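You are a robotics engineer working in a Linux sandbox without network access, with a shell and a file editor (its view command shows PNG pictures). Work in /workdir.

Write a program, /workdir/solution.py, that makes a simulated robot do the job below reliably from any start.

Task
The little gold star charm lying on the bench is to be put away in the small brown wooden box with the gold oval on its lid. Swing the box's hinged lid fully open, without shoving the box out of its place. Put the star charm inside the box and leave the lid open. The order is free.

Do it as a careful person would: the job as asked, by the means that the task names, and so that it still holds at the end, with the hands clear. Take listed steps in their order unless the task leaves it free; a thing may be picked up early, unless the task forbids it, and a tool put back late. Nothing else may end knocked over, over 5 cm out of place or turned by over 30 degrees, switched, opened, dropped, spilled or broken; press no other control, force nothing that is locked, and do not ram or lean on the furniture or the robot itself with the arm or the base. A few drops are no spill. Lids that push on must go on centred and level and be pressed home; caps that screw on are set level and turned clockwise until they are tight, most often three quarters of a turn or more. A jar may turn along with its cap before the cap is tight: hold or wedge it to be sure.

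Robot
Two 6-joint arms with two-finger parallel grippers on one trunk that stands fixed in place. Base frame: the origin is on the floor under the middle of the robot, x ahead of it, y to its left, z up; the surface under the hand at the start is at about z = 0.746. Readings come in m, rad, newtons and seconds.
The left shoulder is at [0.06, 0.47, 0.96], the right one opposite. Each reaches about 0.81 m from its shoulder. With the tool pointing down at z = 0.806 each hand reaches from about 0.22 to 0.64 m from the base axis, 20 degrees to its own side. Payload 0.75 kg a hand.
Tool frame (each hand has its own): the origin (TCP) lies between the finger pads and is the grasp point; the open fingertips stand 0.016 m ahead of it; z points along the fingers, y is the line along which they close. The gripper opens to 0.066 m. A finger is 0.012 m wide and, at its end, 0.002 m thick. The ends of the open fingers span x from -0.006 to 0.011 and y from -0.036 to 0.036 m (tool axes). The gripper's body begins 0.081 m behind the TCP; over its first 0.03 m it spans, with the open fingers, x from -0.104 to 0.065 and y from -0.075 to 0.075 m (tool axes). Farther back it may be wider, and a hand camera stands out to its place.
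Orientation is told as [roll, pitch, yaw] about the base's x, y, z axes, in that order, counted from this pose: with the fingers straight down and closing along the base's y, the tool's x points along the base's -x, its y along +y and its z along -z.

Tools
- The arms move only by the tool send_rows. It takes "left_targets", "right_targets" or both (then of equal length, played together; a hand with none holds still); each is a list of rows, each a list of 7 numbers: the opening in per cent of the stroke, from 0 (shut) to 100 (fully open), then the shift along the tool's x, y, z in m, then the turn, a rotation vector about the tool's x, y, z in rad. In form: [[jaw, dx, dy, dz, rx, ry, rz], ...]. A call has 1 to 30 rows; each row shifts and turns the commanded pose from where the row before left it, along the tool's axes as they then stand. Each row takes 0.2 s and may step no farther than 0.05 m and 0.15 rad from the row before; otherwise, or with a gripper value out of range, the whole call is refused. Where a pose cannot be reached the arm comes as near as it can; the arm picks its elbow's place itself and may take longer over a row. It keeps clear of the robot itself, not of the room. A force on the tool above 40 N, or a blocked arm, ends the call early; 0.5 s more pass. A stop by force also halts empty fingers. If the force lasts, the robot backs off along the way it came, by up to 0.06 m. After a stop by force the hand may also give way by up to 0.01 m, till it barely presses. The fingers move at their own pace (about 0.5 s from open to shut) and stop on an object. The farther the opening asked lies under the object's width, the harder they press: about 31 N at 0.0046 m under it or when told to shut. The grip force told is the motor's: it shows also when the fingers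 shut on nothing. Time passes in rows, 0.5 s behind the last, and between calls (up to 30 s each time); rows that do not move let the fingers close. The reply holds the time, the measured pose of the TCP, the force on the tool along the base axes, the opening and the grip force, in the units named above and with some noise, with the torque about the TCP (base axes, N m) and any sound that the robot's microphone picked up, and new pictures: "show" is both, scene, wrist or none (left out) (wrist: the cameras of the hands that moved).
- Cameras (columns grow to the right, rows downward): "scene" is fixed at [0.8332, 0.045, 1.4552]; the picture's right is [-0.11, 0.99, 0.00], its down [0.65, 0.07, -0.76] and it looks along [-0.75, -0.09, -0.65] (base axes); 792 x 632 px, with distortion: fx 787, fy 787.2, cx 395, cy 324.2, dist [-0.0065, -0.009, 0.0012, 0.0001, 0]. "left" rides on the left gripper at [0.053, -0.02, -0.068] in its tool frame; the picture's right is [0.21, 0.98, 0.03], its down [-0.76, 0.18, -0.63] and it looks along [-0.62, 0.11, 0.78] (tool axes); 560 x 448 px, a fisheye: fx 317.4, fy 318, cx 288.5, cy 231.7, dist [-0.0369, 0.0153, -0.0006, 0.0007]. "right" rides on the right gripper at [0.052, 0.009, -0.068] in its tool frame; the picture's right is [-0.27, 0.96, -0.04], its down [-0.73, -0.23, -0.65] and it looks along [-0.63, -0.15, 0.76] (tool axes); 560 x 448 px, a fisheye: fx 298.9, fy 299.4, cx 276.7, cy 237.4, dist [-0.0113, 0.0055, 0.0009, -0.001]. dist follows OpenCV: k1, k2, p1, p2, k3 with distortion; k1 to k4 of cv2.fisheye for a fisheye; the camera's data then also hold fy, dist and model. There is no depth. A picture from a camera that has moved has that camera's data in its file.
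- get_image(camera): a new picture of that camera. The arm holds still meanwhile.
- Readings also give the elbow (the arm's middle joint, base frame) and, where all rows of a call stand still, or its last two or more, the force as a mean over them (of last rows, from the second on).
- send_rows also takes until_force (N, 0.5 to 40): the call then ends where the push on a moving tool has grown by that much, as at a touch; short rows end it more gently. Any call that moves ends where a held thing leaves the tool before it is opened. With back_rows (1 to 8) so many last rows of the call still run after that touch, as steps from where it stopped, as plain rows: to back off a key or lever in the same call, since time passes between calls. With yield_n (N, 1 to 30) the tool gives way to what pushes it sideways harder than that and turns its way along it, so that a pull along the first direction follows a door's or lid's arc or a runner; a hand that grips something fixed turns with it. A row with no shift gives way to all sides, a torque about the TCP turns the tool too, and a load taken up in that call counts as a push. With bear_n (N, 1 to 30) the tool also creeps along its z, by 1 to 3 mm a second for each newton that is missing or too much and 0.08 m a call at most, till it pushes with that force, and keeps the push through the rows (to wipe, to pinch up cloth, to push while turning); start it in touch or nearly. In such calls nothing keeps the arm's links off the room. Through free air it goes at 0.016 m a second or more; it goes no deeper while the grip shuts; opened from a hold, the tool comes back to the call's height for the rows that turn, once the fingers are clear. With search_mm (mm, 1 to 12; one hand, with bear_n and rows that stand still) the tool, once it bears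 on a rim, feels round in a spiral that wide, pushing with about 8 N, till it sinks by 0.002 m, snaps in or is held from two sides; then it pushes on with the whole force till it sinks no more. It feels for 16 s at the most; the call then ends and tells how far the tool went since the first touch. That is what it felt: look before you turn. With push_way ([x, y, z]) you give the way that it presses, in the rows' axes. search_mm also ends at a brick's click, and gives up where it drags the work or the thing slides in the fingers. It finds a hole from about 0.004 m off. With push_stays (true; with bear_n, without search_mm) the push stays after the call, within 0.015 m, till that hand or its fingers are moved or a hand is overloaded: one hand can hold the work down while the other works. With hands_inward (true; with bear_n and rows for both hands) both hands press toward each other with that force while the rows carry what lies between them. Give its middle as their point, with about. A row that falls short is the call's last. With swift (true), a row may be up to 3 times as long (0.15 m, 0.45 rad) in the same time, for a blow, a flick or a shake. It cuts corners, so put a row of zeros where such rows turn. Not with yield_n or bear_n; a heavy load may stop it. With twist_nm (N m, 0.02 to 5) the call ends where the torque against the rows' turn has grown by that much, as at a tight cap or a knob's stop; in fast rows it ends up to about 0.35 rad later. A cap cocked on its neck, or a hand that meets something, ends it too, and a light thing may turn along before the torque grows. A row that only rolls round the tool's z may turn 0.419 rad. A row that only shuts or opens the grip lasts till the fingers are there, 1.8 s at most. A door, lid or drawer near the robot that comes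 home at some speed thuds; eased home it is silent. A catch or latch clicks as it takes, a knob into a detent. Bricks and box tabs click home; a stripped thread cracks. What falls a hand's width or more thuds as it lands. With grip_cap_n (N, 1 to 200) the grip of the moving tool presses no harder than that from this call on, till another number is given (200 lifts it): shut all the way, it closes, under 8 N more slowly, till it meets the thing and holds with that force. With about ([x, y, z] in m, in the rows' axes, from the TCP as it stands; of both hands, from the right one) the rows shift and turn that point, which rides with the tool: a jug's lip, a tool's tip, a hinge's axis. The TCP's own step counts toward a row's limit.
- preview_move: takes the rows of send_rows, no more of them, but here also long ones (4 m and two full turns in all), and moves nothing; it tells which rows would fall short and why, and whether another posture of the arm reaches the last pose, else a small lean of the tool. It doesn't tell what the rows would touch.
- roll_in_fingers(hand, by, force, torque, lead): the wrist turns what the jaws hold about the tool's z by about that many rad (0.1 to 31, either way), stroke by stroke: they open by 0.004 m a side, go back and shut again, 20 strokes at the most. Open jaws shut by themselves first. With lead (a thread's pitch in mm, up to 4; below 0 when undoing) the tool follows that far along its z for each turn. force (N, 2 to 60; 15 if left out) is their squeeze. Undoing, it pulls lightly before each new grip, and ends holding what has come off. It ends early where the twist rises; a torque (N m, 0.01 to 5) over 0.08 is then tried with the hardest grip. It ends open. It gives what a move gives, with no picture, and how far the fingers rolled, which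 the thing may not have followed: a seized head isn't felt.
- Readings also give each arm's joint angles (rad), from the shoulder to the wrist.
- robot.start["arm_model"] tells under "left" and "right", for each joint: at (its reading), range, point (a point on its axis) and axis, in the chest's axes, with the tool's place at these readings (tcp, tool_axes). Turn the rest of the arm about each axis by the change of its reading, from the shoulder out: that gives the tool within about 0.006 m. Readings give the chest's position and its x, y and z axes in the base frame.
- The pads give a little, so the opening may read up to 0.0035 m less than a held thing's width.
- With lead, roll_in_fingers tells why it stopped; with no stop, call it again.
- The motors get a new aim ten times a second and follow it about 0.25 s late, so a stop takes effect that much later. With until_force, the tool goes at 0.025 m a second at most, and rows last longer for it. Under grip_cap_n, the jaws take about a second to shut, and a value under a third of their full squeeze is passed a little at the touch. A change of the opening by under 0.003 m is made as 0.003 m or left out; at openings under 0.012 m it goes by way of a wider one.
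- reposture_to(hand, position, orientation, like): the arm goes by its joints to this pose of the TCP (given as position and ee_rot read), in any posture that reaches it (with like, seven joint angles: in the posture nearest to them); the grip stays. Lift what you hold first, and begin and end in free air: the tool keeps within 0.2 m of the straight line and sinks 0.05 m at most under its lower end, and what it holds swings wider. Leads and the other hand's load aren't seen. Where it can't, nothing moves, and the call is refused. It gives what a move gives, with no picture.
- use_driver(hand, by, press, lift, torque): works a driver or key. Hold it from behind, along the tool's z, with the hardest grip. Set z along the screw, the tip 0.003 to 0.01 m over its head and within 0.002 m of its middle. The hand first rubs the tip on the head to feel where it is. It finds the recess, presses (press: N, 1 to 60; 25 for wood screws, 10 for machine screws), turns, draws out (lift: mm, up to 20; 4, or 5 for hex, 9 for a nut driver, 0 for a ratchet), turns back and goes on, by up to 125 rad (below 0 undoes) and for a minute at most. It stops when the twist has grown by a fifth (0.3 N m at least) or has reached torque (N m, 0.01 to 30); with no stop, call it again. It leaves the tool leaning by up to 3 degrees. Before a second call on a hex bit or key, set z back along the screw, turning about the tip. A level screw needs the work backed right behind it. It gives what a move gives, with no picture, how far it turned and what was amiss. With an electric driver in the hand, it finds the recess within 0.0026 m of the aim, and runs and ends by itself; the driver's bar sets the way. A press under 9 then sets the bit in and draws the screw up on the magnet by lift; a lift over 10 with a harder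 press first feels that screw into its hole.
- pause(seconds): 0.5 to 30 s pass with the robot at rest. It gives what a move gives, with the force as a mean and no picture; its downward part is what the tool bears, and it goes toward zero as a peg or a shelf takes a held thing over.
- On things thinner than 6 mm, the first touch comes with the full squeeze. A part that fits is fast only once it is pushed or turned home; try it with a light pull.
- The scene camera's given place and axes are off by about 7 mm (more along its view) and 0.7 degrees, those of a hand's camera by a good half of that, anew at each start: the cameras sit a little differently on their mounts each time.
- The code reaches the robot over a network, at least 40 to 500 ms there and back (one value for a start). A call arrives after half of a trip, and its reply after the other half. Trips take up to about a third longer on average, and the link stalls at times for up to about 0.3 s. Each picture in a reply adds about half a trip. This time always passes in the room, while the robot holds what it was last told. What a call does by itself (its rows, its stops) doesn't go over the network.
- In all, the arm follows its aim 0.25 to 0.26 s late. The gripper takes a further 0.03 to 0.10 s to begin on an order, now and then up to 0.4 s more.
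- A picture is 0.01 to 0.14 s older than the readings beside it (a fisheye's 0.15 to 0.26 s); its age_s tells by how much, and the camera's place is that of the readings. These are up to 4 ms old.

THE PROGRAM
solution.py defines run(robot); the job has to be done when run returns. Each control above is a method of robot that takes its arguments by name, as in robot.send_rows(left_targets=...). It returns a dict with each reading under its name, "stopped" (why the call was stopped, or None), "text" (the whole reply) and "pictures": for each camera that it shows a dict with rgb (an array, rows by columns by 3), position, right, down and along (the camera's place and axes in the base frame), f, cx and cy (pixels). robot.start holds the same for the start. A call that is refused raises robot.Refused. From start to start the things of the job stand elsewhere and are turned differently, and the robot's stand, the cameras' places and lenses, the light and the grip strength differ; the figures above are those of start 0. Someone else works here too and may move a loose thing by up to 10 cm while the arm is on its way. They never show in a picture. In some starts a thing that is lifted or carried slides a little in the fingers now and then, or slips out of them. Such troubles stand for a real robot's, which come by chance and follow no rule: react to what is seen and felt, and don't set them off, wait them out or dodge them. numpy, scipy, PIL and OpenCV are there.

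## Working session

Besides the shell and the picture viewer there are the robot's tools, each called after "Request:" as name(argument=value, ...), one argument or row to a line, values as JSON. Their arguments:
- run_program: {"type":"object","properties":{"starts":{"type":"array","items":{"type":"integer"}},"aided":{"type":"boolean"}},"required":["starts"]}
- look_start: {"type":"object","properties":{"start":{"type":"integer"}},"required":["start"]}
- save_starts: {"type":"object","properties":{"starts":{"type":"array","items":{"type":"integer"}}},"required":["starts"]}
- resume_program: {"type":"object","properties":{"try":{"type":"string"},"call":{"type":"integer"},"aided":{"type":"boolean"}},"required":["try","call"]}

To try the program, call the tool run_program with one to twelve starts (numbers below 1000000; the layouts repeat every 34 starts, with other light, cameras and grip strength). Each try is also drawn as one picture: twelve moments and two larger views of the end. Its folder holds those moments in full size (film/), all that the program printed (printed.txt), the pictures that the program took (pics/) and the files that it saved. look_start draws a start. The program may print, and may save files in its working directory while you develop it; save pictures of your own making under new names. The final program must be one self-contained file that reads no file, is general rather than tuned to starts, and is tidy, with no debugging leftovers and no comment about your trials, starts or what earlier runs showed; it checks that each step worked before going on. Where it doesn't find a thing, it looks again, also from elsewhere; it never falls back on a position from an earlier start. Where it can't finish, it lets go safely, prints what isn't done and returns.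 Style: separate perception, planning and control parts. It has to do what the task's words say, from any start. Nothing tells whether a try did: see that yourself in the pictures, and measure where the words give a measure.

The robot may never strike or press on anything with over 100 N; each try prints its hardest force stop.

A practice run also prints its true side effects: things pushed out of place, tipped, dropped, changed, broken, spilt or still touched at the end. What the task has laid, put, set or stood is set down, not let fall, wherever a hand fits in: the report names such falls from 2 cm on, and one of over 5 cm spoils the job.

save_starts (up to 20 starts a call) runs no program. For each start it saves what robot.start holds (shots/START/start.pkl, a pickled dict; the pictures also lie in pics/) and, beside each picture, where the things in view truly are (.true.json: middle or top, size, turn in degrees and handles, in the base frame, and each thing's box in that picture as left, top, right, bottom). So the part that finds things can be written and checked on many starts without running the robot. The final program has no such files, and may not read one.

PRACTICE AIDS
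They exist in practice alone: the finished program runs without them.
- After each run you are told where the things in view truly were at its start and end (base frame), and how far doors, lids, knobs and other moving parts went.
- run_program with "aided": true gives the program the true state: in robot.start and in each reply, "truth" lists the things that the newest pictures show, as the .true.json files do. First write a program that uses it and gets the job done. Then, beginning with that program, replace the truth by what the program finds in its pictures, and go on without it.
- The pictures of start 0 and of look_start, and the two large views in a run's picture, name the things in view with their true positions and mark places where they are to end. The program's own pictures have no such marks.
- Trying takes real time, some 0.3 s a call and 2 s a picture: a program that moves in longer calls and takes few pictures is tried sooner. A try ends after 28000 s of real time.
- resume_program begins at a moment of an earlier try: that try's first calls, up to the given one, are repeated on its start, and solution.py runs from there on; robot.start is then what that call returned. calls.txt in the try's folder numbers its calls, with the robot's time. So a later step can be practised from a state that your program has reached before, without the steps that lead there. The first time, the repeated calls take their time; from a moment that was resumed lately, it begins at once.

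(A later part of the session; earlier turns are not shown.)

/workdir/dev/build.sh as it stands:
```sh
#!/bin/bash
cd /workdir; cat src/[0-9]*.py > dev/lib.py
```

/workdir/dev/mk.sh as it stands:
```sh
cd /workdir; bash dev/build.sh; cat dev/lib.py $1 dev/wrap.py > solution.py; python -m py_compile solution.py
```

```bash
cd /workdir && cat src/00_head.py src/30_arm.py
```

```text
"""Open the wooden box's lid and put the gold star charm inside.

Perception fits models of the box, the star and the fingers to the pictures.
Planning picks the hand and the tool poses that reach and keep clear.
Control moves the soft arms there by eye and checks each step.
"""
import copy
import itertools
from collections import deque
from contextlib import contextmanager, suppress
from dataclasses import dataclass, replace

import cv2
import numpy as np
from scipy.optimize import least_squares
from scipy.spatial.transform import Rotation

UP = np.array([0.0, 0.0, 1.0])
HANDS = ("left", "right")


def other_hand(hand):
    return HANDS[1 - HANDS.index(hand)]


# ================================================================== geometry

def unit(v):
    v = np.asarray(v, float)
    return v / (np.linalg.norm(v, axis=-1, keepdims=True) + 1e-12)


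def turn(rotvec):
    return Rotation.from_rotvec(rotvec).as_matrix()


def rotvec_of(matrix):
    return Rotation.from_matrix(matrix).as_rotvec()


def heading(yaw):
    return np.array([np.cos(yaw), np.sin(yaw), 0.0])


def level(v):
    return np.asarray(v) * [1.0, 1.0, 0.0]


@dataclass(frozen=True)
class Pose:
    """A frame: its origin and its axes (the columns)."""
    origin: np.ndarray
    axes: np.ndarray

    def to_world(self, points):
        return np.asarray(points) @ self.axes.T + self.origin

    def to_local(self, points):
        return (np.asarray(points) - self.origin) @ self.axes

    def inverse(self):
        return Pose(-self.origin @ self.axes, self.axes.T)

    def shifted(self, shift):
        return Pose(self.origin + shift, self.axes)

    def nudged(self, step):
        """Shifted by step[:3] and turned about its own origin by step[3:6]."""
        return Pose(self.origin + step[:3], turn(step[3:6]) @ self.axes)

    def turned_about(self, point, rotvec):
        spin = turn(rotvec)
        return Pose(point + spin @ (self.origin - point), spin @ self.axes)

    def step_to(self, other):
        return np.r_[other.origin - self.origin, rotvec_of(other.axes @ self.axes.T)]

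    def __matmul__(self, other):
        return Pose(self.to_world(other.origin), self.axes @ other.axes)


@dataclass(frozen=True)
class Block:
    """A cuboid, given by its lowest and highest corner in a frame."""
    pose: Pose
    low: np.ndarray
    high: np.ndarray

    def corners(self):
        return self.pose.to_world(list(itertools.product(*zip(self.low, self.high))))

    def distance(self, points):
        """How far the points lie outside; below zero inside."""
        local = self.pose.to_local(points)
        beyond = np.maximum(self.low - local, local - self.high)
        return np.linalg.norm(np.maximum(beyond, 0), axis=-1) + np.minimum(beyond.max(-1), 0)

    def entry(self, eye, points):
        """Where the lines from the eye (0) through the points (1) enter; inf if they miss."""
        start = self.pose.to_local(eye)
        way = self.pose.to_local(points) - start + 1e-12
        a, b = (self.low - start) / way, (self.high - start) / way
        near, far = np.minimum(a, b).max(-1), np.maximum(a, b).min(-1)
        return np.where((near < far) & (far > 0), near, np.inf)


# =================================================================== control

# Per joint: how far the aim leads it on average, and how much more or less when it moves up or down.
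OFFSET = np.array([0.0, -0.0065, -0.0005, 0.0, 0.0, 0.0])
PLAY = np.array([0.003, 0.0175, 0.0075, 0.004, 0.004, 0.0035])
STIFFNESS = np.array([200, 225, 300, 65, 80, 15])
SWAY = np.array([0.008, 0.012, 0.026, 0.02, 0.02, 0.02])
STRAIGHT = 0.43  # the elbow's reading below which the arm is about straight
BENDING = np.array([0, -0.62, 1.05, 0, -0.43, 0])
TOOL_DOWN = np.diag([-1.0, 1.0, -1.0])  # the tool's axes from which its orientation is counted
AIM_NOISE = np.array([0.0005] * 3 + [0.0045] * 3)  # of the pose that the motors are told


class Setback(Exception):
    """A step has not worked."""


class Impasse(Setback):
    """A step has failed in a way that trying again is unlikely to mend."""


class NoWay(Setback):
    """A hand cannot get to its goal without coming too near to something."""


class Friction:
    """A Kalman filter over the joints' offset and play, which change as the arm moves."""

    def __init__(self):
        self.state = np.r_[OFFSET, PLAY]
        self.covariance = self.doubt = np.diag(np.r_[0.4 * PLAY, 0.25 * PLAY] ** 2)

    def lead(self, way):
        return self.state[:6] + way * self.state[6:]

    def learn(self, way, lead, distance, noise):
        self.covariance = self.covariance + min(1.0, distance / 1.5) * (self.doubt - self.covariance)
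        moved = way != 0
        slopes = np.hstack([np.eye(6), np.diag(way)])[moved]
        noise = (noise + np.diag(0.06 * PLAY) ** 2)[np.ix_(moved, moved)]
        gain = self.covariance @ slopes.T @ np.linalg.inv(slopes @ self.covariance @ slopes.T + noise)
        self.state = self.state + gain @ (lead - self.lead(way))[moved]
        self.covariance = self.covariance - gain @ slopes @ self.covariance


class Arm:
    """Moves one soft arm accurately, by leading each joint by what its friction takes."""

    def __init__(self, robot, hand, arms):
        self.robot, self.hand, self.arms = robot, hand, arms
        self.width = self.opening = robot.start[hand + "_width"]
        picture = Picture(robot.start["pictures"][hand])
        picture = picture.seen_from(self._tool(robot.start).inverse() @ picture.pose)
        self.camera, _ = fit_camera_mount(picture, self.width)
        self.model = ArmModel(robot.start, hand, self.camera.origin)
        self.aim = self.joints = self.model.inverse(self._tool(robot.start) @ TIP_IN_TOOL)
        self.angles = np.array(robot.start[hand + "_joint angles"])
        self.friction = Friction()

    @property
    def pose(self):
        return self.model.pose_at(self.joints)

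    def blocks(self):
        return self.model.blocks(self.pose, self.width)

    def _tool(self, reply):
        axes = Rotation.from_euler("xyz", reply[self.hand + "_ee_rot"]).as_matrix() @ TOOL_DOWN
        return Pose(np.array(reply[self.hand + "_position"]), axes)

    def read(self, reply):
        """Take in a reply; False if the robot has given up this hand's aim."""
        self.joints = self.model.inverse(self._tool(reply) @ TIP_IN_TOOL)
        self.width, self.load = reply[self.hand + "_width"], np.array(reply[self.hand + "_force"])
        self.torque = np.array(reply[self.hand + "_wrist_torque"])
        self.angles = np.array(reply[self.hand + "_joint angles"])
        self.stop = reply["stopped"] or ""
        kept = not self.stop and f"{self.hand} hand out of reach" not in reply["text"]
        if not kept:
            self.aim = self.joints
        return kept

    def _share(self, reply):
        """Let both arms read a reply; False if this one's aim has been given up."""
        return {hand: arm.read(reply) for hand, arm in self.arms.items()}[self.hand]

    def _play(self, aims, **options):
        """Lead the joints through these aims and let them come to rest; False if the robot stops short."""
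        tools = [self.model.forward(aim) @ TIP_IN_TOOL.inverse() for aim in [self.aim, *aims, aims[-1]]]
        tools = tools[:1] + [pose for a, b in zip(tools, tools[1:]) for pose in between(a, b, 0.049, 0.149)]
        steps = [a.inverse() @ b for a, b in zip(tools, tools[1:])]
        jaw = min(100.0, 100 * self.opening / STROKE)
        rows = [np.r_[jaw, step.origin, rotvec_of(step.axes)].tolist() for step in steps]
        for first in range(0, len(rows), 30):
            try:
                reply = self.robot.send_rows(**{self.hand + "_targets": rows[first:first + 30]}, **options)
            except self.robot.Refused as refusal:
                raise Setback(f"a move of the {self.hand} hand was refused: {refusal}") from refusal
            if not self._share(reply):
                return False
        self.aim = aims[-1]
        return True

    def _send(self, aims, **options):
        """Play the aims. Go on after a stop for mere friction, in a stretched arm, or for a thing that is let go."""
        for _ in range(5):
            if self._play(aims, **options):
                return
            mere_friction = "force" in self.stop and self.joints[2] < STRETCHED
            let_go = "left the tool" in self.stop and self.opening > 0
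            if not (mere_friction or let_go):
                break
            aims = aims[np.linalg.norm(np.array(aims) - self.joints, axis=1).argmin():]
        raise Setback(f"the {self.hand} hand was stopped: {self.stop or 'out of reach'}")

    def _aim_noise(self, joints):
        """The covariance of the joints' aims."""
        root = np.linalg.solve(self.model.slopes(joints), np.diag(AIM_NOISE))
        return root @ root.T

    def follow(self, route, free=True):
        """Go through these joint angles. A free move, touching nothing, also tells the joints' friction."""
        route = np.vstack([self.joints, route])
        steps = np.diff(route, axis=0)
        ways = np.sign(np.vstack([steps[0], steps]))
        self._send(route + self.friction.lead(ways))
        noise = self._aim_noise(self.joints)
        last_stretch = (steps * np.cumprod(ways[:0:-1] == ways[-1], axis=0)[::-1]).sum(0)
        clear = free & (last_stretch ** 2 > 2 * np.diag(noise))
        self.friction.learn(ways[-1] * clear, self.aim - self.joints, np.abs(steps[:, :5]).sum(0).max(), noise)

    def limber(self):
        """Sway a little, to learn the joints' friction in this posture."""
        sway = np.array([[1, -1, -1, 1, 1, 1], [0, 0, -2, 0, 2, 0], [-1, 1, -1, 1, 1, -1], [0] * 6]) * SWAY
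        for joints in self.joints + sway:
            self.follow([joints])

    def glide(self, poses, step=0.01, free=True):
        """Go in straight lines through these poses, by this much in each row."""
        stops = [self.pose, *poses]
        route = [self.model.joints_for(pose) for a, b in zip(stops, stops[1:]) for pose in between(a, b, step, 0.06)]
        least = min(0.0, self.model.leeway(self.joints).min())
        if min(self.model.leeway(joints).min() for joints in route) < least:
            raise Setback(f"the {self.hand} hand cannot reach that far")
        self.follow(route, free)

    def settle(self, pose, tolerance=0.0013):
        for _ in range(4):
            off = self.pose.inverse() @ pose
            if np.abs(off.origin).max() < tolerance and np.linalg.norm(rotvec_of(off.axes)) < 0.03:
                return
            self.glide([pose])

    def bend_elbow(self):
        """Rows could buckle a straight arm the wrong way, so it is bent by its joints."""
        aim = self.joints + BENDING
        tool = self.model.forward(aim) @ TIP_IN_TOOL.inverse()
        with suppress(self.robot.Refused):
            reply = self.robot.reposture_to(
                hand=self.hand, position=tool.origin.tolist(), like=(self.angles + np.insert(BENDING, 2, 0)).tolist(),
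                orientation=Rotation.from_matrix(tool.axes @ TOOL_DOWN).as_euler("xyz").tolist())
            self.aim = aim
            self._share(reply)

    def travel(self, goal, obstacles):
        for _ in range(2):
            if self.angles[3] < STRAIGHT:
                self.bend_elbow()
        route = plan_route(self.model, self.pose, goal, max(self.width, self.opening), obstacles)
        if route is None:
            raise NoWay(f"the {self.hand} hand finds no free way")
        self.follow(route)

    def _wind_up(self, force, torque=(0, 0, 0)):
        """How far the aim has to lie beyond the joints for the fingertips to bear with this force and torque."""
        return np.r_[force, torque] @ self.model.slopes(self.joints) / STIFFNESS

    def _ease_to(self, aim):
        self._send(np.linspace(self.aim, aim, int(np.abs(aim - self.aim).max() / 0.025) + 2)[1:])

    def urge(self, start, goal, force, torque):
        """Go on from about the start to the goal, bearing on the work with this force and torque."""
        joints = self.model.joints_for(goal)
        way = np.clip((joints - self.model.joints_for(start)) / 0.002, -1, 1)
        self._ease_to(joints + self.friction.lead(way) + self._wind_up(force, torque))

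    def relax(self):
        self._ease_to(self.joints + self.friction.lead(0))

    def bear_down(self, force, way):
        """Press this way on what the fingertips touch, till the motors tell this downward force."""
        for _ in range(6):
            missing = force - self.load[2]
            if missing < 3:
                break
            self._ease_to(self.aim + self._wind_up(min(10.0, 0.7 * missing) * way))

    def touch_down(self, pose):
        """Lower the fingertips, from just above this pose, till something bears them."""
        self.settle(pose.shifted(0.008 * UP))
        for depth in np.arange(-0.002, 0.025, 0.004):
            before = self.pose.origin[2]
            self.glide([pose.shifted(-depth * UP)], 0.003, free=False)
            if before - self.pose.origin[2] < 0.002 and self.pose.origin[2] > pose.origin[2] - depth + 0.003:
                return self.relax()
        raise Setback(f"the {self.hand} hand does not feel the bench")

    def set_jaws(self, opening, force=200):
        self.opening = opening
        self._send([self.aim], grip_cap_n=force)

    def look(self):
        picture = Picture(self.robot.get_image(camera=self.hand)["pictures"][self.hand])
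        picture.hidden = finger_mask(picture.seen_from(self.camera), self.width)
        return picture.seen_from(self.pose @ TIP_IN_TOOL.inverse() @ self.camera)
```

```bash
cd /workdir && cat src/40_job.py
```

```text
LIKELY_AJAR, SURELY_AJAR = np.radians(4), np.radians(6)
OPEN_FROM, STILL_OPEN_FROM = np.radians(97.5), np.radians(95)
TAB_GRIP, GENTLE_GRIP, STAR_GRIP = 5, 8, 16
FIRST_TORQUE, MOST_TORQUE = 2.2, 3.0
ATTEMPTS = 16


class Job:
    """The steps of the job; each raises a Setback where its check fails."""

    def __init__(self, robot):
        self.robot, self.arms = robot, {}
        for hand in HANDS:
            self.arms[hand] = Arm(robot, hand, self.arms)
        self.models = {hand: arm.model for hand, arm in self.arms.items()}
        self.tracker = BoxTracker(self.models)
        self.album = deque(maxlen=8)  # the latest pictures that show much of the bench
        self.box_lost = True
        self.lid_open = self.stowed = False
        self.latched, self.shut_gape = True, None
        self.twists = 0   # tries at the catch so far
        self.straddle = None  # the one that a hand is in
        self.relay_cost = 6.0  # of passing the star to the other hand
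        self.star = None  # where it lies on the bench, if known
        self.grip = None  # how it is held, if it is
        self.taken = False  # whether it has been held since it was last seen on the bench

    @property
    def box(self):
        return self.tracker.box

    def advance(self):
        """Do the next thing that is missing."""
        if self.box_lost:
            self.locate_box()
        elif self.grip:
            self.deliver_star()
        elif not self.lid_open:
            self.open_lid()
        elif self.star:
            self.pick_star()
        else:
            self.locate_star()

    def undone(self):
        checks = {"the lid is not fully open": self.lid_open, "the star is not in the box": self.stowed}
        return [lack for lack, done in checks.items() if not done]

    def recover(self):
        """Draw the hands back from whatever they are close to, and see whether the star is still held."""
        with suppress(Setback):
            if self.straddle:
                self.leave_straddle()
        for arm in self.arms.values():
            with suppress(Setback):
                if self.carries(arm):
                    arm.set_jaws(0, STAR_GRIP)
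            if self.carries(arm) and arm.width < STAR_WIDTH / 2:
                self.grip = None
            with suppress(Setback):
                if self.box and arm.model.clearance(arm.pose, arm.width, obstacles_with(self.box)) < 0.015:
                    arm.glide([backed_off(arm.pose, 0.05)], 0.005, free=False)

    def finish(self):
        """Lay down what is held and take the hands away."""
        for _ in range(3):
            try:
                if self.grip:
                    self.lay_star_down()
                return self.park_all()
            except Setback:
                self.recover()

    # ---- getting about

    def carries(self, arm):
        return self.grip is not None and self.grip.hand == arm.hand

    def obstacles(self, arm):
        return obstacles_with(self.box) + self.arms[other_hand(arm.hand)].blocks()

    def travel(self, arm, goal, opening=None):
        if opening is not None and not self.carries(arm):
            arm.opening = opening
        arm.travel(goal, self.obstacles(arm))

    def park(self, hand, make_way=True):
        """Take a hand aside; the other one first, if that stands in its way."""
        arm = self.arms[hand]
        if np.linalg.norm(arm.pose.origin - rest_pose(arm.model).origin) < 0.05:
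            return
        try:
            self.travel(arm, rest_pose(arm.model))
        except NoWay:
            if not make_way:
                raise
            self.park(other_hand(hand), False)
            self.park(hand, False)

    def park_all(self):
        for hand in sorted(HANDS, key=lambda hand: -self.arms[hand].pose.origin[2]):
            self.park(hand)

    def take_turn(self, hand):
        """The arm of this hand, with its joints' zeros known and the other one out of its way."""
        if hand not in self.tracker.calibrated:
            self.survey_box(hand)
        self.park(other_hand(hand))
        return self.arms[hand]

    def nearest_hand(self):
        return min(HANDS, key=lambda hand: np.linalg.norm(self.arms[hand].pose.origin - self.box.pose.origin))

    def home_in(self, arm, goal_of, far, near, opening, look):
        """Go to goal_of(far), then to goal_of(near), with a look from each that keeps the goal up to date."""
        planned = goal_of(0)
        self.travel(arm, goal_of(far), opening)
        for approach in (arm.limber, lambda: arm.settle(goal_of(near), 0.003)):
            approach()
            look()
            change = planned.step_to(goal_of(0))
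            if np.linalg.norm(change[:3]) > 0.03 or np.linalg.norm(change[3:]) > 0.2:
                raise Setback("the work is not where it was")

    # ---- looking

    def view_from_above(self, arm, target, distance, side=UP):
        """Bring the camera over the target; False if it cannot get there."""
        self.park(other_hand(arm.hand))
        for factor in (1, 1.4, 2):
            view = plan_view(arm.model, target, factor * distance, side, self.obstacles(arm))
            if view:
                self.travel(arm, view, STROKE)
                return True
        return False

    def overviews(self):
        """Pictures of the bench, as the arms stand and with the arms out of the way."""
        for clear_view in (lambda: None, self.park_all):
            clear_view()
            pictures = [Picture(self.robot.get_image(camera="scene")["pictures"]["scene"])]
            pictures += [arm.look() for arm in self.arms.values()]
            self.album.extend(pictures)
            yield from pictures

    def close_views(self):
        """Pictures of the bench from above, part after part."""
        for hand, x, y in itertools.product(HANDS, (0.27, 0.43), (0.3, 0.15, 0.0)):
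            arm = self.arms[hand]
            if self.view_from_above(arm, np.array([x, y * np.sign(arm.model.shoulder[1]), BENCH_Z]), 0.2):
                self.album.append(arm.look())
                yield self.album[-1]

    def locate_box(self):
        for seen in filter(None, map(discover_box, itertools.chain(self.overviews(), self.close_views()))):
            self.tracker.restart(seen)
            with suppress(Setback):
                self.survey_box(self.grip.hand if self.grip else HANDS[int(seen.pose.origin[1] < 0)])
                self.latched = self.box.angle < LIKELY_AJAR
                return
        raise Impasse("the box is nowhere to be seen")

    def survey_box(self, hand, aside=0.0):
        arm, box = self.arms[hand], self.box
        side = box.pose.axes @ [0.25 * np.sin(box.angle), aside, 1]
        if not self.view_from_above(arm, box.pose.to_world([0, 0, 0.07]), 0.11, side):
            raise Setback(f"the {hand} hand cannot look at the box")
        self.album.append(self.sight_box(arm, 0.04, either_way=True))

    def sight_box(self, arm, lid_doubt=0.02, either_way=False):
        """Bring the box's place up to date from a new picture, which is returned."""
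        picture = arm.look()
        spread = box_spread(0.012 if arm.hand in self.tracker.calibrated else 0.07, lid_doubt)
        seen = refind_box(picture, self.box, spread)
        self.box_lost = seen is None
        if self.box_lost:
            raise Setback("the box is not in sight")
        seen = right_way_round(picture, seen, spread, trust=0.1) if either_way else seen
        self.tracker.update(arm.hand, arm.joints, seen)
        self.lid_open = seen.angle > (STILL_OPEN_FROM if self.lid_open else OPEN_FROM)
        return picture.seen_from(self.box.pose @ seen.pose.inverse() @ picture.pose)

    # ---- the lid

    def open_lid(self):
        if self.latched and not self.has_come_ajar():
            self.unlatch()
        else:
            self.latched = False
            self.swing_lid()

    def has_come_ajar(self):
        """Compare the box's front with how it first looked: out of its catch, the lid stands a little ajar."""
        hand, view = plan_front_view(self.models, self.box) or (None, None)
        if hand is None:
            raise Impasse("no hand can look at the box's front")
        arm = self.take_turn(hand)
        self.travel(arm, view, STROKE)
        gape = slit_depth(self.sight_box(arm, 0.04, either_way=True), self.box) + 3 * self.box.angle
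        self.shut_gape = self.shut_gape or gape
        return gape > self.shut_gape + 0.17 or self.box.angle > SURELY_AJAR

    def unlatch(self):
        """One hand holds the box down while the other lifts the lid out of its catch."""
        for hand in set(HANDS) - self.tracker.calibrated:
            self.survey_box(hand)
        self.tracker.box = replace(self.box, angle=0.0)
        plan = plan_unlatch(self.models, self.box)
        if plan is None:
            raise Impasse("the hands cannot both reach the box")
        straddle, hold = plan
        twister, holder = self.arms[straddle.hand], self.take_turn(hold.hand)
        self.home_in(holder, lambda up: hold.pose(self.box).shifted(up * UP), 0.05, 0.012, 0,
                     lambda: self.sight_box(holder, 0.003))
        self.home_in(twister, lambda up: straddle.before_box(self.box, up), 0.055, 0.036 - 0.03 * straddle.lean, STROKE,
                     lambda: self.sight_box(twister, 0.003))
        twister.glide([straddle.before_box(self.box, 0.003)], 0.005)
        self.sight_box(twister, 0.003)
        self.take_straddle(twister, straddle)
        with self.holding_down(holder, hold) as press:
            self.twist_lid_up(twister, straddle, press)
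            self.leave_straddle()

    @contextmanager
    def holding_down(self, arm, hold):
        """Press the box on the bench meanwhile. Should it rear up, it is brought down before it is let go."""
        def press():
            arm.bear_down(firmest_press(arm.joints), 0.1 * self.box.front - UP)

        arm.settle(hold.pose(self.box).shifted(0.006 * UP), 0.002)
        arm.glide([hold.pose(self.box).shifted(-0.003 * UP)], 0.002, free=False)
        touch = arm.pose
        try:
            press()
            yield press
        finally:
            front = self.box.front
            ahead = max(0.001, 0.003 - (touch.origin - arm.pose.origin) @ front)
            arm.urge(arm.pose, touch.shifted(ahead * front), 2 * front - 15 * UP, np.zeros(3))
            arm.relax()
            arm.glide([arm.pose.shifted(0.03 * UP)], 0.005, free=False)

    def tab_height(self, arm):
        return fit_box(arm.look(), self.box, box_spread(0.005, 0.04)).tab[2]

    def leave_straddle(self):
        straddle, self.straddle = self.straddle, None
        arm = self.arms[straddle.hand]
        arm.set_jaws(STROKE)
        arm.glide(straddle.way_out(self.box, arm.pose), 0.004, free=False)

    def take_straddle(self, arm, straddle):
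        arm.settle(straddle.before_box(self.box, 0.003), 0.0015)
        self.straddle = straddle
        arm.glide(straddle.way_in(self.box), 0.003)
        arm.set_jaws(STROKE - 0.01, GENTLE_GRIP)
        self.sight_box(arm, 0.003)
        too_far_out = (straddle.wall_finger(arm.pose) - straddle.wall_finger(straddle.pose(self.box))) @ self.box.front
        if arm.width < STROKE - 0.005 or too_far_out > 0.004:
            raise Setback("the fingers have missed the box")

    def twist_lid_up(self, twister, straddle, press):
        """Twist till the tab has risen. The jaws may wedge by then, so they swing off the wall while still twisting."""
        box, axis = self.box, straddle.axis(self.box)
        sideways, swing = straddle.wall * box.side, straddle.wall * UP
        most_torque, rise = min(MOST_TORQUE, FIRST_TORQUE + 0.4 * self.twists), 0.0026 + 0.0015 * self.twists
        lift = min(4.0, 2.0 + self.twists) * UP
        self.twists += 1
        twister.set_jaws(STROKE - 0.01)
        grip, height = twister.pose, self.tab_height(twister)
        angle = torque = 0.0
        for _ in range(15):
            twister.urge(*(straddle.twisted(box, grip, angle + step) for step in (0, 0.012)),
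                         lift - 2 * sideways, np.clip(torque - 0.2, 0.2, most_torque - 0.6) * axis + 0.3 * swing)
            press()
            angle, torque = straddle.twist_of(twister.pose) - straddle.twist_of(grip), -twister.torque @ axis
            if (torque > most_torque or angle > MOST_TWIST or twister.width > STROKE + 0.0005
                    or (angle > 0.03 and self.tab_height(twister) > height + rise)):
                break
        twister.set_jaws(STROKE)
        if twister.width > STROKE + 0.0001 or -twister.torque @ axis > 1.0:
            twister.urge(twister.pose, straddle.swung_out(box, twister.pose),
                         UP + 3 * sideways - 2 * box.front, 1.0 * axis - 0.5 * swing)

    def swing_lid(self):
        """Pinch the tab and carry the lid along its arc for one stroke."""
        stroke = plan_stroke(self.models, self.box, {hand: arm.pose for hand, arm in self.arms.items()})
        if stroke is None:
            raise Impasse("no hand reaches the lid's tab")
        arm = self.take_turn(stroke.hand)
        self.home_in(arm, lambda back: backed_off(stroke.pose(self.box, self.box.angle), back), APPROACH, 0.015,
                     TAB_OPENING, lambda: self.sight_box(arm))
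        box, self.box_lost = self.box, True
        try:
            arm.glide([stroke.pose(box, box.angle)], 0.004, free=False)
            arm.set_jaws(0, TAB_GRIP)
            if arm.width < 0.012:
                raise Setback("the fingers have missed the tab")
            self.carry_lid(arm, stroke)
        finally:
            arm.set_jaws(TAB_OPENING)
            arm.glide([backed_off(arm.pose, APPROACH)])
        self.lid_open = box.angle > STILL_OPEN_FROM  # a second stroke to the stop is judged more mildly
        self.sight_box(arm, 0.1)

    def carry_lid(self, arm, stroke):
        """The last few degrees are measured out by eye, since going past the lid's stop would tip the box."""
        box = self.box
        grip = stroke.pose(box, box.angle).inverse() @ arm.pose
        pause = max(box.angle, min(stroke.end, STILL_OPEN_FROM))
        arm.glide([stroke.pose(box, angle) @ grip for angle in np.arange(pause, box.angle - 1e-6, -0.05)[::-1]])
        if pause < stroke.end:
            seen = fit_box(arm.look(), replace(box, angle=pause), box_spread(0.03, 0.06))
            rest = stroke.end - 0.008 - np.clip(seen.angle, pause - 0.06, pause + 0.06)
            arm.glide([stroke.pose(box, rest) @ stroke.pose(box, 0.0).inverse() @ arm.pose], 0.002)
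        self.tracker.box = replace(box, angle=stroke.end)

    # ---- the star

    def locate_star(self):
        """See whether the star lies in the box; if not, find it on the bench."""
        if self.taken and self.look_into_box(0.0):
            return
        body = self.box.blocks()["body"]
        for thorough in (False, True):
            for picture in self.close_views() if thorough else self.overviews():
                star = find_star(picture, self.box.pose.origin[2] + STAR_HEIGHT / 2, SURELY_STAR)
                if star and body.entry(picture.pose.origin, star.middle) > 1:
                    self.star, self.taken = star, False
                    return
            if not thorough and (self.look_into_box(0.5) or self.look_into_box(-0.5)):
                return
        raise Impasse("the star is nowhere to be seen")

    def look_into_box(self, aside):
        self.survey_box(self.nearest_hand(), aside)
        self.stowed = star_in_box(self.album[-1], self.box)
        return self.stowed

    def sight_star(self, arm):
        self.album.append(arm.look())
        self.star = refind_star(self.album[-1], self.star)
        if self.star is None:
            raise Setback("the star is not in sight")

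    def pick_star(self):
        grip = plan_grip(self.models, self.star, self.box, self.album, self.relay_cost)
        if grip is None:
            self.star = None
            raise Impasse("no hand reaches the star")
        arm = self.take_turn(grip.hand)
        self.home_in(arm, lambda back: backed_off(grip.pose(self.star), back), STAR_HOVER, 0.03, grip.opening,
                     lambda: self.sight_star(arm))
        self.stand_astride_star(arm, grip)
        arm.set_jaws(0, STAR_GRIP)
        if abs(arm.width - STAR_WIDTH) > 0.006:
            arm.set_jaws(grip.opening)
            raise Setback("the fingers have missed the star")
        way_up = grip.way_up(self.star)
        self.grip, self.star, self.taken = grip, None, True
        arm.glide(way_up)

    def stand_astride_star(self, arm, grip):
        """Set the fingertips on the bench, which tells its true height, with the star right between them."""
        miss = np.zeros(3)
        for _ in range(4):
            goal = grip.pose(self.star).shifted(-0.7 * level(miss))
            arm.touch_down(goal)
            miss = arm.pose.origin - goal.origin
            self.star = replace(self.star, middle=self.star.middle + miss * UP)
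            self.sight_star(arm)
            along, across, _ = np.abs(arm.pose.to_local(grip.pose(self.star).origin))
            if along < 0.0028 * np.cos(grip.lean) and across < 0.3 * (grip.opening - STAR_WIDTH):
                return
            arm.glide([arm.pose.shifted(0.012 * UP)], 0.004, free=False)
        raise Setback("the fingers do not get astride the star")

    def deliver_star(self):
        """Set the held star down in the box; or on the bench, if the other hand has to take over."""
        arm = self.arms[self.grip.hand]
        release, cost = plan_release(arm.model, self.box, self.grip.star_in_hand())
        _, others_cost = plan_release(self.models[other_hand(arm.hand)], self.box, None)
        if not self.lid_open or cost >= self.relay_cost + others_cost:
            self.relay_cost *= 4
            return self.lay_star_down()
        self.park(other_hand(arm.hand))
        self.home_in(arm, lambda back: backed_off(self.box.pose @ release, back), BOX_HOVER, 0.04, 0,
                     lambda: self.sight_box(arm))
        goal = self.box.pose @ release
        arm.settle(backed_off(goal, 0.022))
        self.check_held(arm)
        arm.glide([goal], 0.003, free=False)
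        arm.set_jaws(arm.width + 0.0055)
        self.grip = None
        arm.glide([backed_off(goal, back) for back in (0.03, BOX_HOVER)], 0.006, free=False)

    def check_held(self, arm):
        if arm.width < STAR_WIDTH / 2:
            raise Setback("the star has slipped out")

    def lay_star_down(self):
        grip, arm = self.grip, self.arms[self.grip.hand]
        place = plan_relay(self.models, grip, self.box, self.album)
        if place is None:
            raise Setback("there is no free spot for the star")
        self.park(other_hand(arm.hand))
        self.travel(arm, grip.way_up(place)[-1])
        arm.limber()
        self.check_held(arm)
        arm.glide([backed_off(grip.pose(place), back) for back in (STAR_HOVER, 0.025)])
        arm.touch_down(grip.pose(place))
        arm.set_jaws(grip.opening)
        self.grip, self.star = None, place
        arm.glide(grip.way_up(place))


def run(robot):
    job = Job(robot)
    setbacks = 0
    for _ in range(40):
        if not job.undone() or setbacks >= ATTEMPTS:
            break
        try:
            job.advance()
        except Setback as setback:
            print(f"Setback: {setback}.")
            setbacks += 4 if isinstance(setback, Impasse) else 1
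            job.recover()
    job.finish()
    if job.undone():
        print(f"Not done: {' and '.join(job.undone())}.")
    else:
        print("The lid is open and the star lies in the box.")
```

```bash
cd /workdir && cp solution.py old/clean_044.py && bash dev/mk.sh && cat dev/k.sh && cat dev/wrap.py | head -120
```

```text
for d in "$@"; do echo == $d; cat $d/out.txt | sed "${STAR:-s/ star.*//}" | grep -e ' k ' -e '!!' -e "${PAT:-sight}" -e Error -e ^cpu| sed -E 's/np.float64//g; s/([0-9]\.[0-9]{3})[0-9]+/\1/g; s/ +/ /g; s/\. / /g; s/\[ /[/g; s/\.?\s?\]/]/g; s/, /,/g; s/camera_side/cs/; s/hand=//; s/([ ,[])0\./\1./g' | cut -c1-150; done


# ------------------------------------------------ development wrapper
import pickle,traceback,sys,time
LOG=[];OUT=open('out.txt','w');ARMS={}
np.set_printoptions(suppress=True,linewidth=220,precision=1)
def say(*a): print(*a,file=OUT,flush=True)
def things(r): return {x['name']:x for x in (r.get('truth') or [])}
def tstr(r):
    T=things(r);ex=''
    if 'music box lid' in T: ex+=f" lid {T['music box lid']['now']}"
    if 'music box' in T: ex+=f" box {T['music box']['centre']} {T['music box']['yaw']} t{T['music box']['tilt']}"
    if 'star charm' in T: ex+=f" star {T['star charm']['centre']} t{T['star charm']['tilt']}"
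    return ex
def caller():
    n=[];f=sys._getframe(2)
    while f and f.f_code.co_name not in('run','main','real_run'):
        if f.f_code.co_name not in ('_play','_send','follow','dsend','dfollow'): n.append(f.f_code.co_name)
        f=f.f_back
    return '<'.join(n[:3])
class Spy:
    def __init__(s,r): s.r=r;s.start=r.start;s.Refused=r.Refused
    def __getattr__(s,n):
        def f(**kw):
            r=getattr(s.r,n)(**kw);LOG.append(dict(call=n,kw=kw,r=r,tag=caller()))
            odd=[k for k in r if ' ' in k and 'joints allow' not in k and not k.startswith('stop') and not k.startswith(('left_','right_','chest'))]
            if r.get('stopped') or odd or 'heard' in r: say('   !!',len(LOG),str(r.get('stopped'))[:60],[(k,r[k]) for k in odd],r.get('heard'))
            return r
        return f
_s,_f,_l=Arm._send,Arm.follow,Arm.look
def dsend(s,aims,**kw):
    ok=_s(s,aims,**kw);e=LOG[-1];e.update(h=s.hand,aim=s.aim,q=s.joints,pose=(s.pose.origin,s.pose.axes));r=e['r']
    g=s.__dict__.pop('goal',None)
    say(len(LOG),s.hand[0],e['tag'],'at',s.pose.origin*1e3,'' if g is None else f'miss {(s.model.forward(s.joints).origin-s.model.forward(g).origin)*1e3}','w',round(s.width*1e3,1),'F',np.array(r[s.hand+'_force']).round(0),tstr(r))
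    return ok
def dfollow(s,route,free=True): s.goal=route[-1];return _f(s,route,free)
def dlook(s,*a,**k):
    p=_l(s,*a,**k);LOG[-1].update(h=s.hand,cam=(p.pose.origin,p.pose.axes),mount=(s.camera.origin,s.camera.axes),width=s.width,hidden=p.hidden.astype(bool),pose=(s.pose.origin,s.pose.axes));return p
Arm._send,Arm.follow,Arm.look=dsend,dfollow,dlook
_u=BoxTracker.update
def dupd(s,hand,joints,b):
    box=s.box;_u(s,hand,joints,b)
    say('   sight',len(LOG),hand,round(b.score,2),(b.pose.origin-box.pose.origin)*1e3,np.degrees(rotvec_of(b.pose.axes@box.pose.axes.T)),'lid',np.degrees(b.angle).round(1),'box',s.box.pose.origin*1e3,np.degrees(s.box.yaw).round(1),tstr(LOG[-1]['r']))
    LOG[-1]['box']=(b.pose.origin,b.pose.axes,b.angle)
BoxTracker.update=dupd
def spy_on(owner,name,show):
    f=owner[name] if isinstance(owner,dict) else getattr(owner,name)
    def g(*a,**k):
        t=time.process_time();v=f(*a,**k);t=time.process_time()-t
        say('   k',name,len(LOG),show(v,*a),f'cpu{t:.0f}' if t>1.5 else '');return v
    owner.__setitem__(name,g) if isinstance(owner,dict) else setattr(owner,name,g)
spy_on(Job,'tab_height',lambda v,j,a:f"{v*1e3:.1f} w {a.width*1e3:.1f} tq {a.torque@j.box.front:.1f} Fz {a.load[2]:.0f} {tstr(LOG[-1]['r'])}")
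spy_on(globals(),'plan_stroke',lambda v,*a:v)
spy_on(globals(),'plan_unlatch',lambda v,*a:v and v[0])
spy_on(globals(),'plan_grip',lambda v,*a:v)
spy_on(globals(),'plan_relay',lambda v,*a:v)
spy_on(globals(),'star_in_box',lambda v,*a:v)
spy_on(globals(),'slit_depth',lambda v,p,b:f"{v:.2f} facing {unit(p.pose.origin-b.tab)@b.front:.2f} a {np.degrees(b.angle):.1f} {tstr(LOG[-1]['r'])}")
spy_on(globals(),'refind_star',lambda v,p,s:v and f"{v.middle*1e3} d {(v.middle-s.middle)[:2]*1e3} {np.degrees(v.yaw-s.yaw):.0f} {v.score:.2f}")
spy_on(Job,'locate_star',lambda v,j:j.star and f"{j.star.middle*1e3} {j.star.score:.2f}")
spy_on(Job,'pick_star',lambda v,j:f"w {j.arms[j.grip.hand].width*1e3:.1f}")
_fb=fit_box
def fit_box(p,g,s):
    b=_fb(p,g,s)
    if sys._getframe(1).f_code.co_name=='carry_lid': say('   k held',len(LOG),f'{b.score:.2f} guess {np.degrees(g.angle):.1f} seen {np.degrees(b.angle):.1f}',tstr(LOG[-1]['r']))
    return b
_si=Setback.__init__
def dsi(s,*a): _si(s,*a);say('   !! Setback',len(LOG),*a)
Setback.__init__=dsi
real_run=run
def run(robot):
    t=time.process_time()
    try: real_run(Spy(robot))
    except Exception: say(traceback.format_exc());print('EXC')
    finally:
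        say('cpu',round(time.process_time()-t,1));pickle.dump(dict(start=robot.start,log=LOG),open('log.pkl','wb'))
```

Request:
run_program(
  starts=[23,53],
  aided=true,
)

```text
start 23: the program ran to its end; ended at 321 s after 154 calls; force stops 0; side effects: none; picture: runs/045_start23/film.png
truly, at the start (base frame, m): music box lid middle [0.274, 0.056, 0.817], turned to -0.0 degrees (shut 0.0, open 100.0); star charm middle [0.412, -0.101, 0.752], turned 4.0 degrees; music box middle [0.274, 0.056, 0.78], turned -178.0 degrees; nail drill bit middle [0.448, 0.192, 0.76], turned to 0.0 degrees (shut 0.0, open 360.0); music box crank middle [0.255, 0.117, 0.779], turned to 0.5 degrees (shut 0.0, open 360.0); nail drill switch middle [0.458, 0.284, 0.779], slid to 0.0 (shut 0.0, open 0.008); nail drill middle [0.458, 0.28, 0.762], turned -96.0 degrees; ring middle [0.517, 0.177, 0.756], turned -87.0 degrees; nail polish cap middle [0.557, 0.295, 0.804], turned -20.0 degrees; felt cleaning pad middle [0.531, 0.239, 0.762]; bangle middle [0.536, 0.116, 0.758], turned -87.0 degrees; ring dish middle [0.535, 0.134, 0.755], turned -87.0 degrees; ring middle [0.552, 0.178, 0.757], turned -87.0 degrees; make-up brush middle [0.481, 0.022, 0.759], turned 8.0 degrees; nail polish bottle middle [0.557, 0.295, 0.773], turned -20.0 degrees; nail polish cap middle [0.55, 0.364, 0.804], turned -85.0 degrees
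truly, at the end (base frame, m): music box lid middle [0.278, -0.001, 0.855], turned to 99.3 degrees (shut 0.0, open 100.0); star charm middle [0.249, 0.046, 0.78], turned -109.0 degrees; music box middle [0.276, 0.052, 0.78], turned -178.0 degrees; bag sealer arm middle [0.405, -0.539, 0.816], turned to -0.0 degrees (shut 0.0, open 18.0); packing board middle [0.327, -0.54, 0.761], turned -87.0 degrees; bag sealer middle [0.406, -0.557, 0.775], turned -88.0 degrees; water jug middle [0.527, -0.29, 0.812], turned -107.0 degrees; nail drill middle [0.458, 0.28, 0.762], turned -96.0 degrees; nail polish cap middle [0.557, 0.295, 0.804], turned -20.0 degrees; nail polish bottle middle [0.55, 0.364, 0.773], turned -85.0 degrees; tin of wax middle [0.586, -0.439, 0.766], turned -87.0 degrees; tin of wax middle [0.582, -0.364, 0.766], turned -87.0 degrees; nail polish bottle middle [0.557, 0.295, 0.773], turned -20.0 degrees; lash comb middle [0.538, -0.596, 0.756], turned -87.0 degrees; brush washer key middle [0.457, -0.165, 0.777], slid to -0.0 (shut 0.0, open 0.002); cuticle pusher middle [0.567, -0.595, 0.757], turned -87.0 degrees
truly, parts that move: music box lid turns from 0 (shut) to 100 (open) degrees: -0 at the start, -0 to 99.3 on the way, 99.3 at the end; nail drill bit turns from 0 (shut) to 360 (open) degrees: 0 at the start, 0 to 0 on the way, 0 at the end; music box crank turns from 0 (shut) to 360 (open) degrees: 0.5 at the start, 0.4 to 3.2 on the way, 3.2 at the end; nail drill switch slides from 0 (shut) to 8 (open) mm: 0 at the start, 0 to 0 on the way, 0 at the end; bag sealer arm turns from 0 (shut) to 18 (open) degrees: -0 at the start, -0 to -0 on the way, -0 at the end; brush washer key slides from 0 (shut) to 2 (open) mm: -0 at the start, -0 to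 -0 on the way, -0 at the end; brush washer mat turns from 0 (shut) to 360 (open) degrees: -0 at the start, -0 to -0 on the way, -0 at the end; music box swan turns from 0 (shut) to 360 (open) degrees: 0 at the start, -0.5 to 0 on the way, -0.5 at the end
The lid is open and the star lies in the box.

start 53: the program ran to its end; ended at 687 s after 340 calls; force stops 0; side effects: none; picture: runs/045_start53/film.png
truly, at the start (base frame, m): music box lid middle [0.307, 0.155, 0.819], turned to -0.0 degrees (shut 0.0, open 100.0); star charm middle [0.266, 0.054, 0.755], turned 93.0 degrees; music box middle [0.307, 0.155, 0.783], turned -166.0 degrees; music box crank middle [0.275, 0.211, 0.781], turned to 0.5 degrees (shut 0.0, open 360.0); nail drill switch middle [0.443, 0.357, 0.781], slid to 0.0 (shut 0.0, open 0.008); nail drill middle [0.446, 0.354, 0.764], turned -45.0 degrees; loose nail tip middle [0.448, 0.476, 0.754], turned 47.0 degrees; brush washer key middle [0.493, -0.132, 0.779], slid to -0.0 (shut 0.0, open 0.002); gel brush middle [0.571, 0.469, 0.831], turned -90.0 degrees; gel brush middle [0.571, 0.496, 0.831], turned -90.0 degrees; loose nail tip middle [0.519, 0.453, 0.754], turned -70.0 degrees; nail drill bit middle [0.508, 0.292, 0.763], turned to 0.0 degrees (shut 0.0, open 360.0); make-up brush middle [0.546, 0.039, 0.762], turned -6.0 degrees; emery board middle [0.483, 0.563, 0.754], turned -87.0 degrees; nail polish cap middle [0.596, 0.408, 0.807], turned -115.0 degrees; gel brush pot middle [0.571, 0.483, 0.794], turned -90.0 degrees
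truly, at the end (base frame, m): 
truly, parts that move: music box lid turns from 0 (shut) to 100 (open) degrees: -0 at the start, -0 to 99.6 on the way, 99.6 at the end; music box crank turns from 0 (shut) to 360 (open) degrees: 0.5 at the start, 0.5 to 9.8 on the way, 9.8 at the end; nail drill switch slides from 0 (shut) to 8 (open) mm: 0 at the start, 0 to 0 on the way, 0 at the end; brush washer key slides from 0 (shut) to 2 (open) mm: -0 at the start, -0 to -0 on the way, -0 at the end; nail drill bit turns from 0 (shut) to 360 (open) degrees: 0 at the start, 0 to 0 on the way, 0 at the end; bag sealer arm turns from 0 (shut) to 18 (open) degrees: -0 at the start, -0 to -0 on the way, -0 at the end; uv steriliser lid turns from 0 (shut) to 100 (open) degrees: -0 at the start, -0 to -0 on the way, -0 at the end; wax warmer dial turns from 0 (shut) to 120 (open) degrees: 0 at the start, 0 to 0 on the way, 0 at the end
Setback: the star is not in sight.
Setback: the star is not in sight.
Setback: the star is not in sight.
Setback: the star is not in sight.
Setback: the star is not in sight.
Setback: the star is not in sight.
Setback: the star is not in sight.
Setback: the star is not in sight.
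Setback: the star is not in sight.
Setback: the star is not in sight.
Setback: the star is not in sight.
Setback: the star is not in sight.
Setback: the star is not in sight.
Setback: the star is not in sight.
Setback: the star is not in sight.
Not done: the star is not in the box.
```

```bash
cd /workdir && STAR='s/ box \[[^]]*\] [-0-9.]* t[0-9]*//' PAT='zzzz' bash dev/k.sh runs/045_start53 | cut -c1-170 | head -90
```

```text
== runs/045_start53
 !! 6 stopped in row 30 (right hand): the arm was blocked; the com [] None
 !! Setback 6 the right hand was stopped: stopped in row 30 (right hand): the arm was blocked; the commanded pose is now the measured one
 k slit_depth 13 .14 facing .62 a -0.2 
 k plan_unlatch 17 Straddle('left',cs=-1,wall=-1,lean=0.0) 
 k tab_height 46 819.2 w 64.5 tq -0.4 Fz 5 lid .0 star [.266,.054,.755] t0 
 k tab_height 50 821.9 w 65.1 tq -0.3 Fz 0 lid 1.8 star [.266,.054,.755] t0 
 k slit_depth 61 .56 facing .64 a 2.4 
 k plan_stroke 61 Stroke('left',cs=1,slant=0,lean=(0.325),begin=(0.041),end=(0.893)) 
 k plan_stroke 75 Stroke('left',cs=1,slant=0,lean=(0.2),begin=(0.867),end=(1.306)) 
 k plan_stroke 89 Stroke('left',cs=1,slant=0,lean=(0.325),begin=(1.282),end=(1.745)) 
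 k held 101 .88 guess 95.0 seen 94.8 
 k locate_star 108 [260 52.7 754.6] 1.23 
 k plan_grip 108 Grip('right',corner=9,lean=(0.749),opening=0.044) cpu3
 k refind_star 115 None 
 !! Setback 115 the star is not in sight
 k locate_star 118 [260 52.7 754.6] 1.23 
 k plan_grip 118 Grip('right',corner=9,lean=(0.749),opening=0.044) cpu3
 k refind_star 124 None 
 !! Setback 124 the star is not in sight
 k locate_star 127 [260 52.7 754.6] 1.24 
 k plan_grip 127 Grip('right',corner=9,lean=(0.749),opening=0.044) cpu3
 k refind_star 133 [257.7 53 754.6] d [-2.3 .3] -2 1.16 
 k refind_star 135 None 
 !! Setback 135 the star is not in sight
 k locate_star 139 [260 52.7 754.6] 1.25 
 k plan_grip 139 Grip('right',corner=9,lean=(0.749),opening=0.044) cpu3
 k refind_star 145 None 
 !! Setback 145 the star is not in sight
 k locate_star 148 [260 52.7 754.6] 1.23 
 k plan_grip 148 Grip('right',corner=9,lean=(0.749),opening=0.044) cpu3
 k refind_star 154 None 
 !! Setback 154 the star is not in sight
 k locate_star 157 [260 52.7 754.6] 1.24 
 k plan_grip 157 Grip('right',corner=9,lean=(0.749),opening=0.044) cpu3
 k refind_star 163 None 
 !! Setback 163 the star is not in sight
 k locate_star 166 [260 52.7 754.6] 1.24 
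 k plan_grip 166 Grip('right',corner=9,lean=(0.749),opening=0.044) cpu3
 k refind_star 172 None 
 !! Setback 172 the star is not in sight
 k locate_star 175 [260 52.7 754.6] 1.24 
 k plan_grip 175 Grip('right',corner=9,lean=(0.749),opening=0.044) cpu3
 k refind_star 181 [257.7 53 754.6] d [-2.3 .3] -2 1.10 
 k refind_star 183 None 
 !! Setback 183 the star is not in sight
 k locate_star 187 [260 52.7 754.6] 1.24 
 k plan_grip 187 Grip('right',corner=9,lean=(0.749),opening=0.044) cpu3
 k refind_star 193 None 
 !! Setback 193 the star is not in sight
 k locate_star 196 [260 52.7 754.6] 1.23 
 k plan_grip 196 Grip('right',corner=9,lean=(0.749),opening=0.044) cpu3
 k refind_star 202 [257 53 754.6] d [-3 .3] -2 1.15 
 k refind_star 204 None 
 !! Setback 204 the star is not in sight
 k locate_star 208 [260 52.7 754.6] 1.23 
 k plan_grip 208 Grip('right',corner=9,lean=(0.749),opening=0.044) cpu3
 k refind_star 214 [257.7 53 754.6] d [-2.3 .3] 0 1.19 
 k refind_star 216 [258.1 54 754.6] d [.4 1] 0 1.22 
 k refind_star 221 [259 53.1 758.6] d [.9 -0.9] 0 .96 
 k refind_star 228 None 
 !! Setback 228 the star is not in sight
 k locate_star 232 [260 52.7 754.6] 1.23 
 k plan_grip 232 Grip('right',corner=9,lean=(0.749),opening=0.044) cpu3
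 k refind_star 238 [257 53.7 754.6] d [-3 1] -2 1.17 
 k refind_star 240 None 
 !! Setback 240 the star is not in sight
 k locate_star 244 [260 52.7 754.6] 1.23 
 k plan_grip 244 Grip('right',corner=9,lean=(0.749),opening=0.044) cpu3
 k refind_star 250 None 
 !! Setback 250 the star is not in sight
 k locate_star 253 [260 52.7 754.6] 1.24 
 k plan_grip 253 Grip('right',corner=9,lean=(0.749),opening=0.044) cpu3
 k refind_star 259 None 
 !! Setback 259 the star is not in sight
 k locate_star 262 [260 52.7 754.6] 1.23 
 k plan_grip 262 Grip('right',corner=9,lean=(0.749),opening=0.044) cpu3
 k refind_star 268 [257.7 53 754.6] d [-2.3 .3] -2 1.16 
 k refind_star 270 None 
 !! Setback 270 the star is not in sight
 k locate_star 274 [260 52.7 754.6] 1.23 
 k plan_grip 274 Grip('right',corner=9,lean=(0.749),opening=0.044) cpu3
 k refind_star 280 [257.7 53 754.6] d [-2.3 .3] 0 1.06 
 k refind_star 282 [258 54 754.6] d [.3 1] 0 1.16 
 k refind_star 288 [258.9 53.1 758.8] d [.9 -0.9] 2 .98 
 k refind_star 295 [259.2 53.5 758.8] d [.3 .4] -2 1.28 
 k pick_star 297 w 24.3 cpu4
 k plan_relay 297 Star(middle=array([.2,-0 ,.8]),yaw=(1.570),score=0.0) cpu12
 k plan_grip 309 Grip('left',corner=5,lean=(-0.150),opening=0.044) cpu3
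 k refind_star 317 [253 -29.3 754.6] d [3 5.7] 0 1.35 
```

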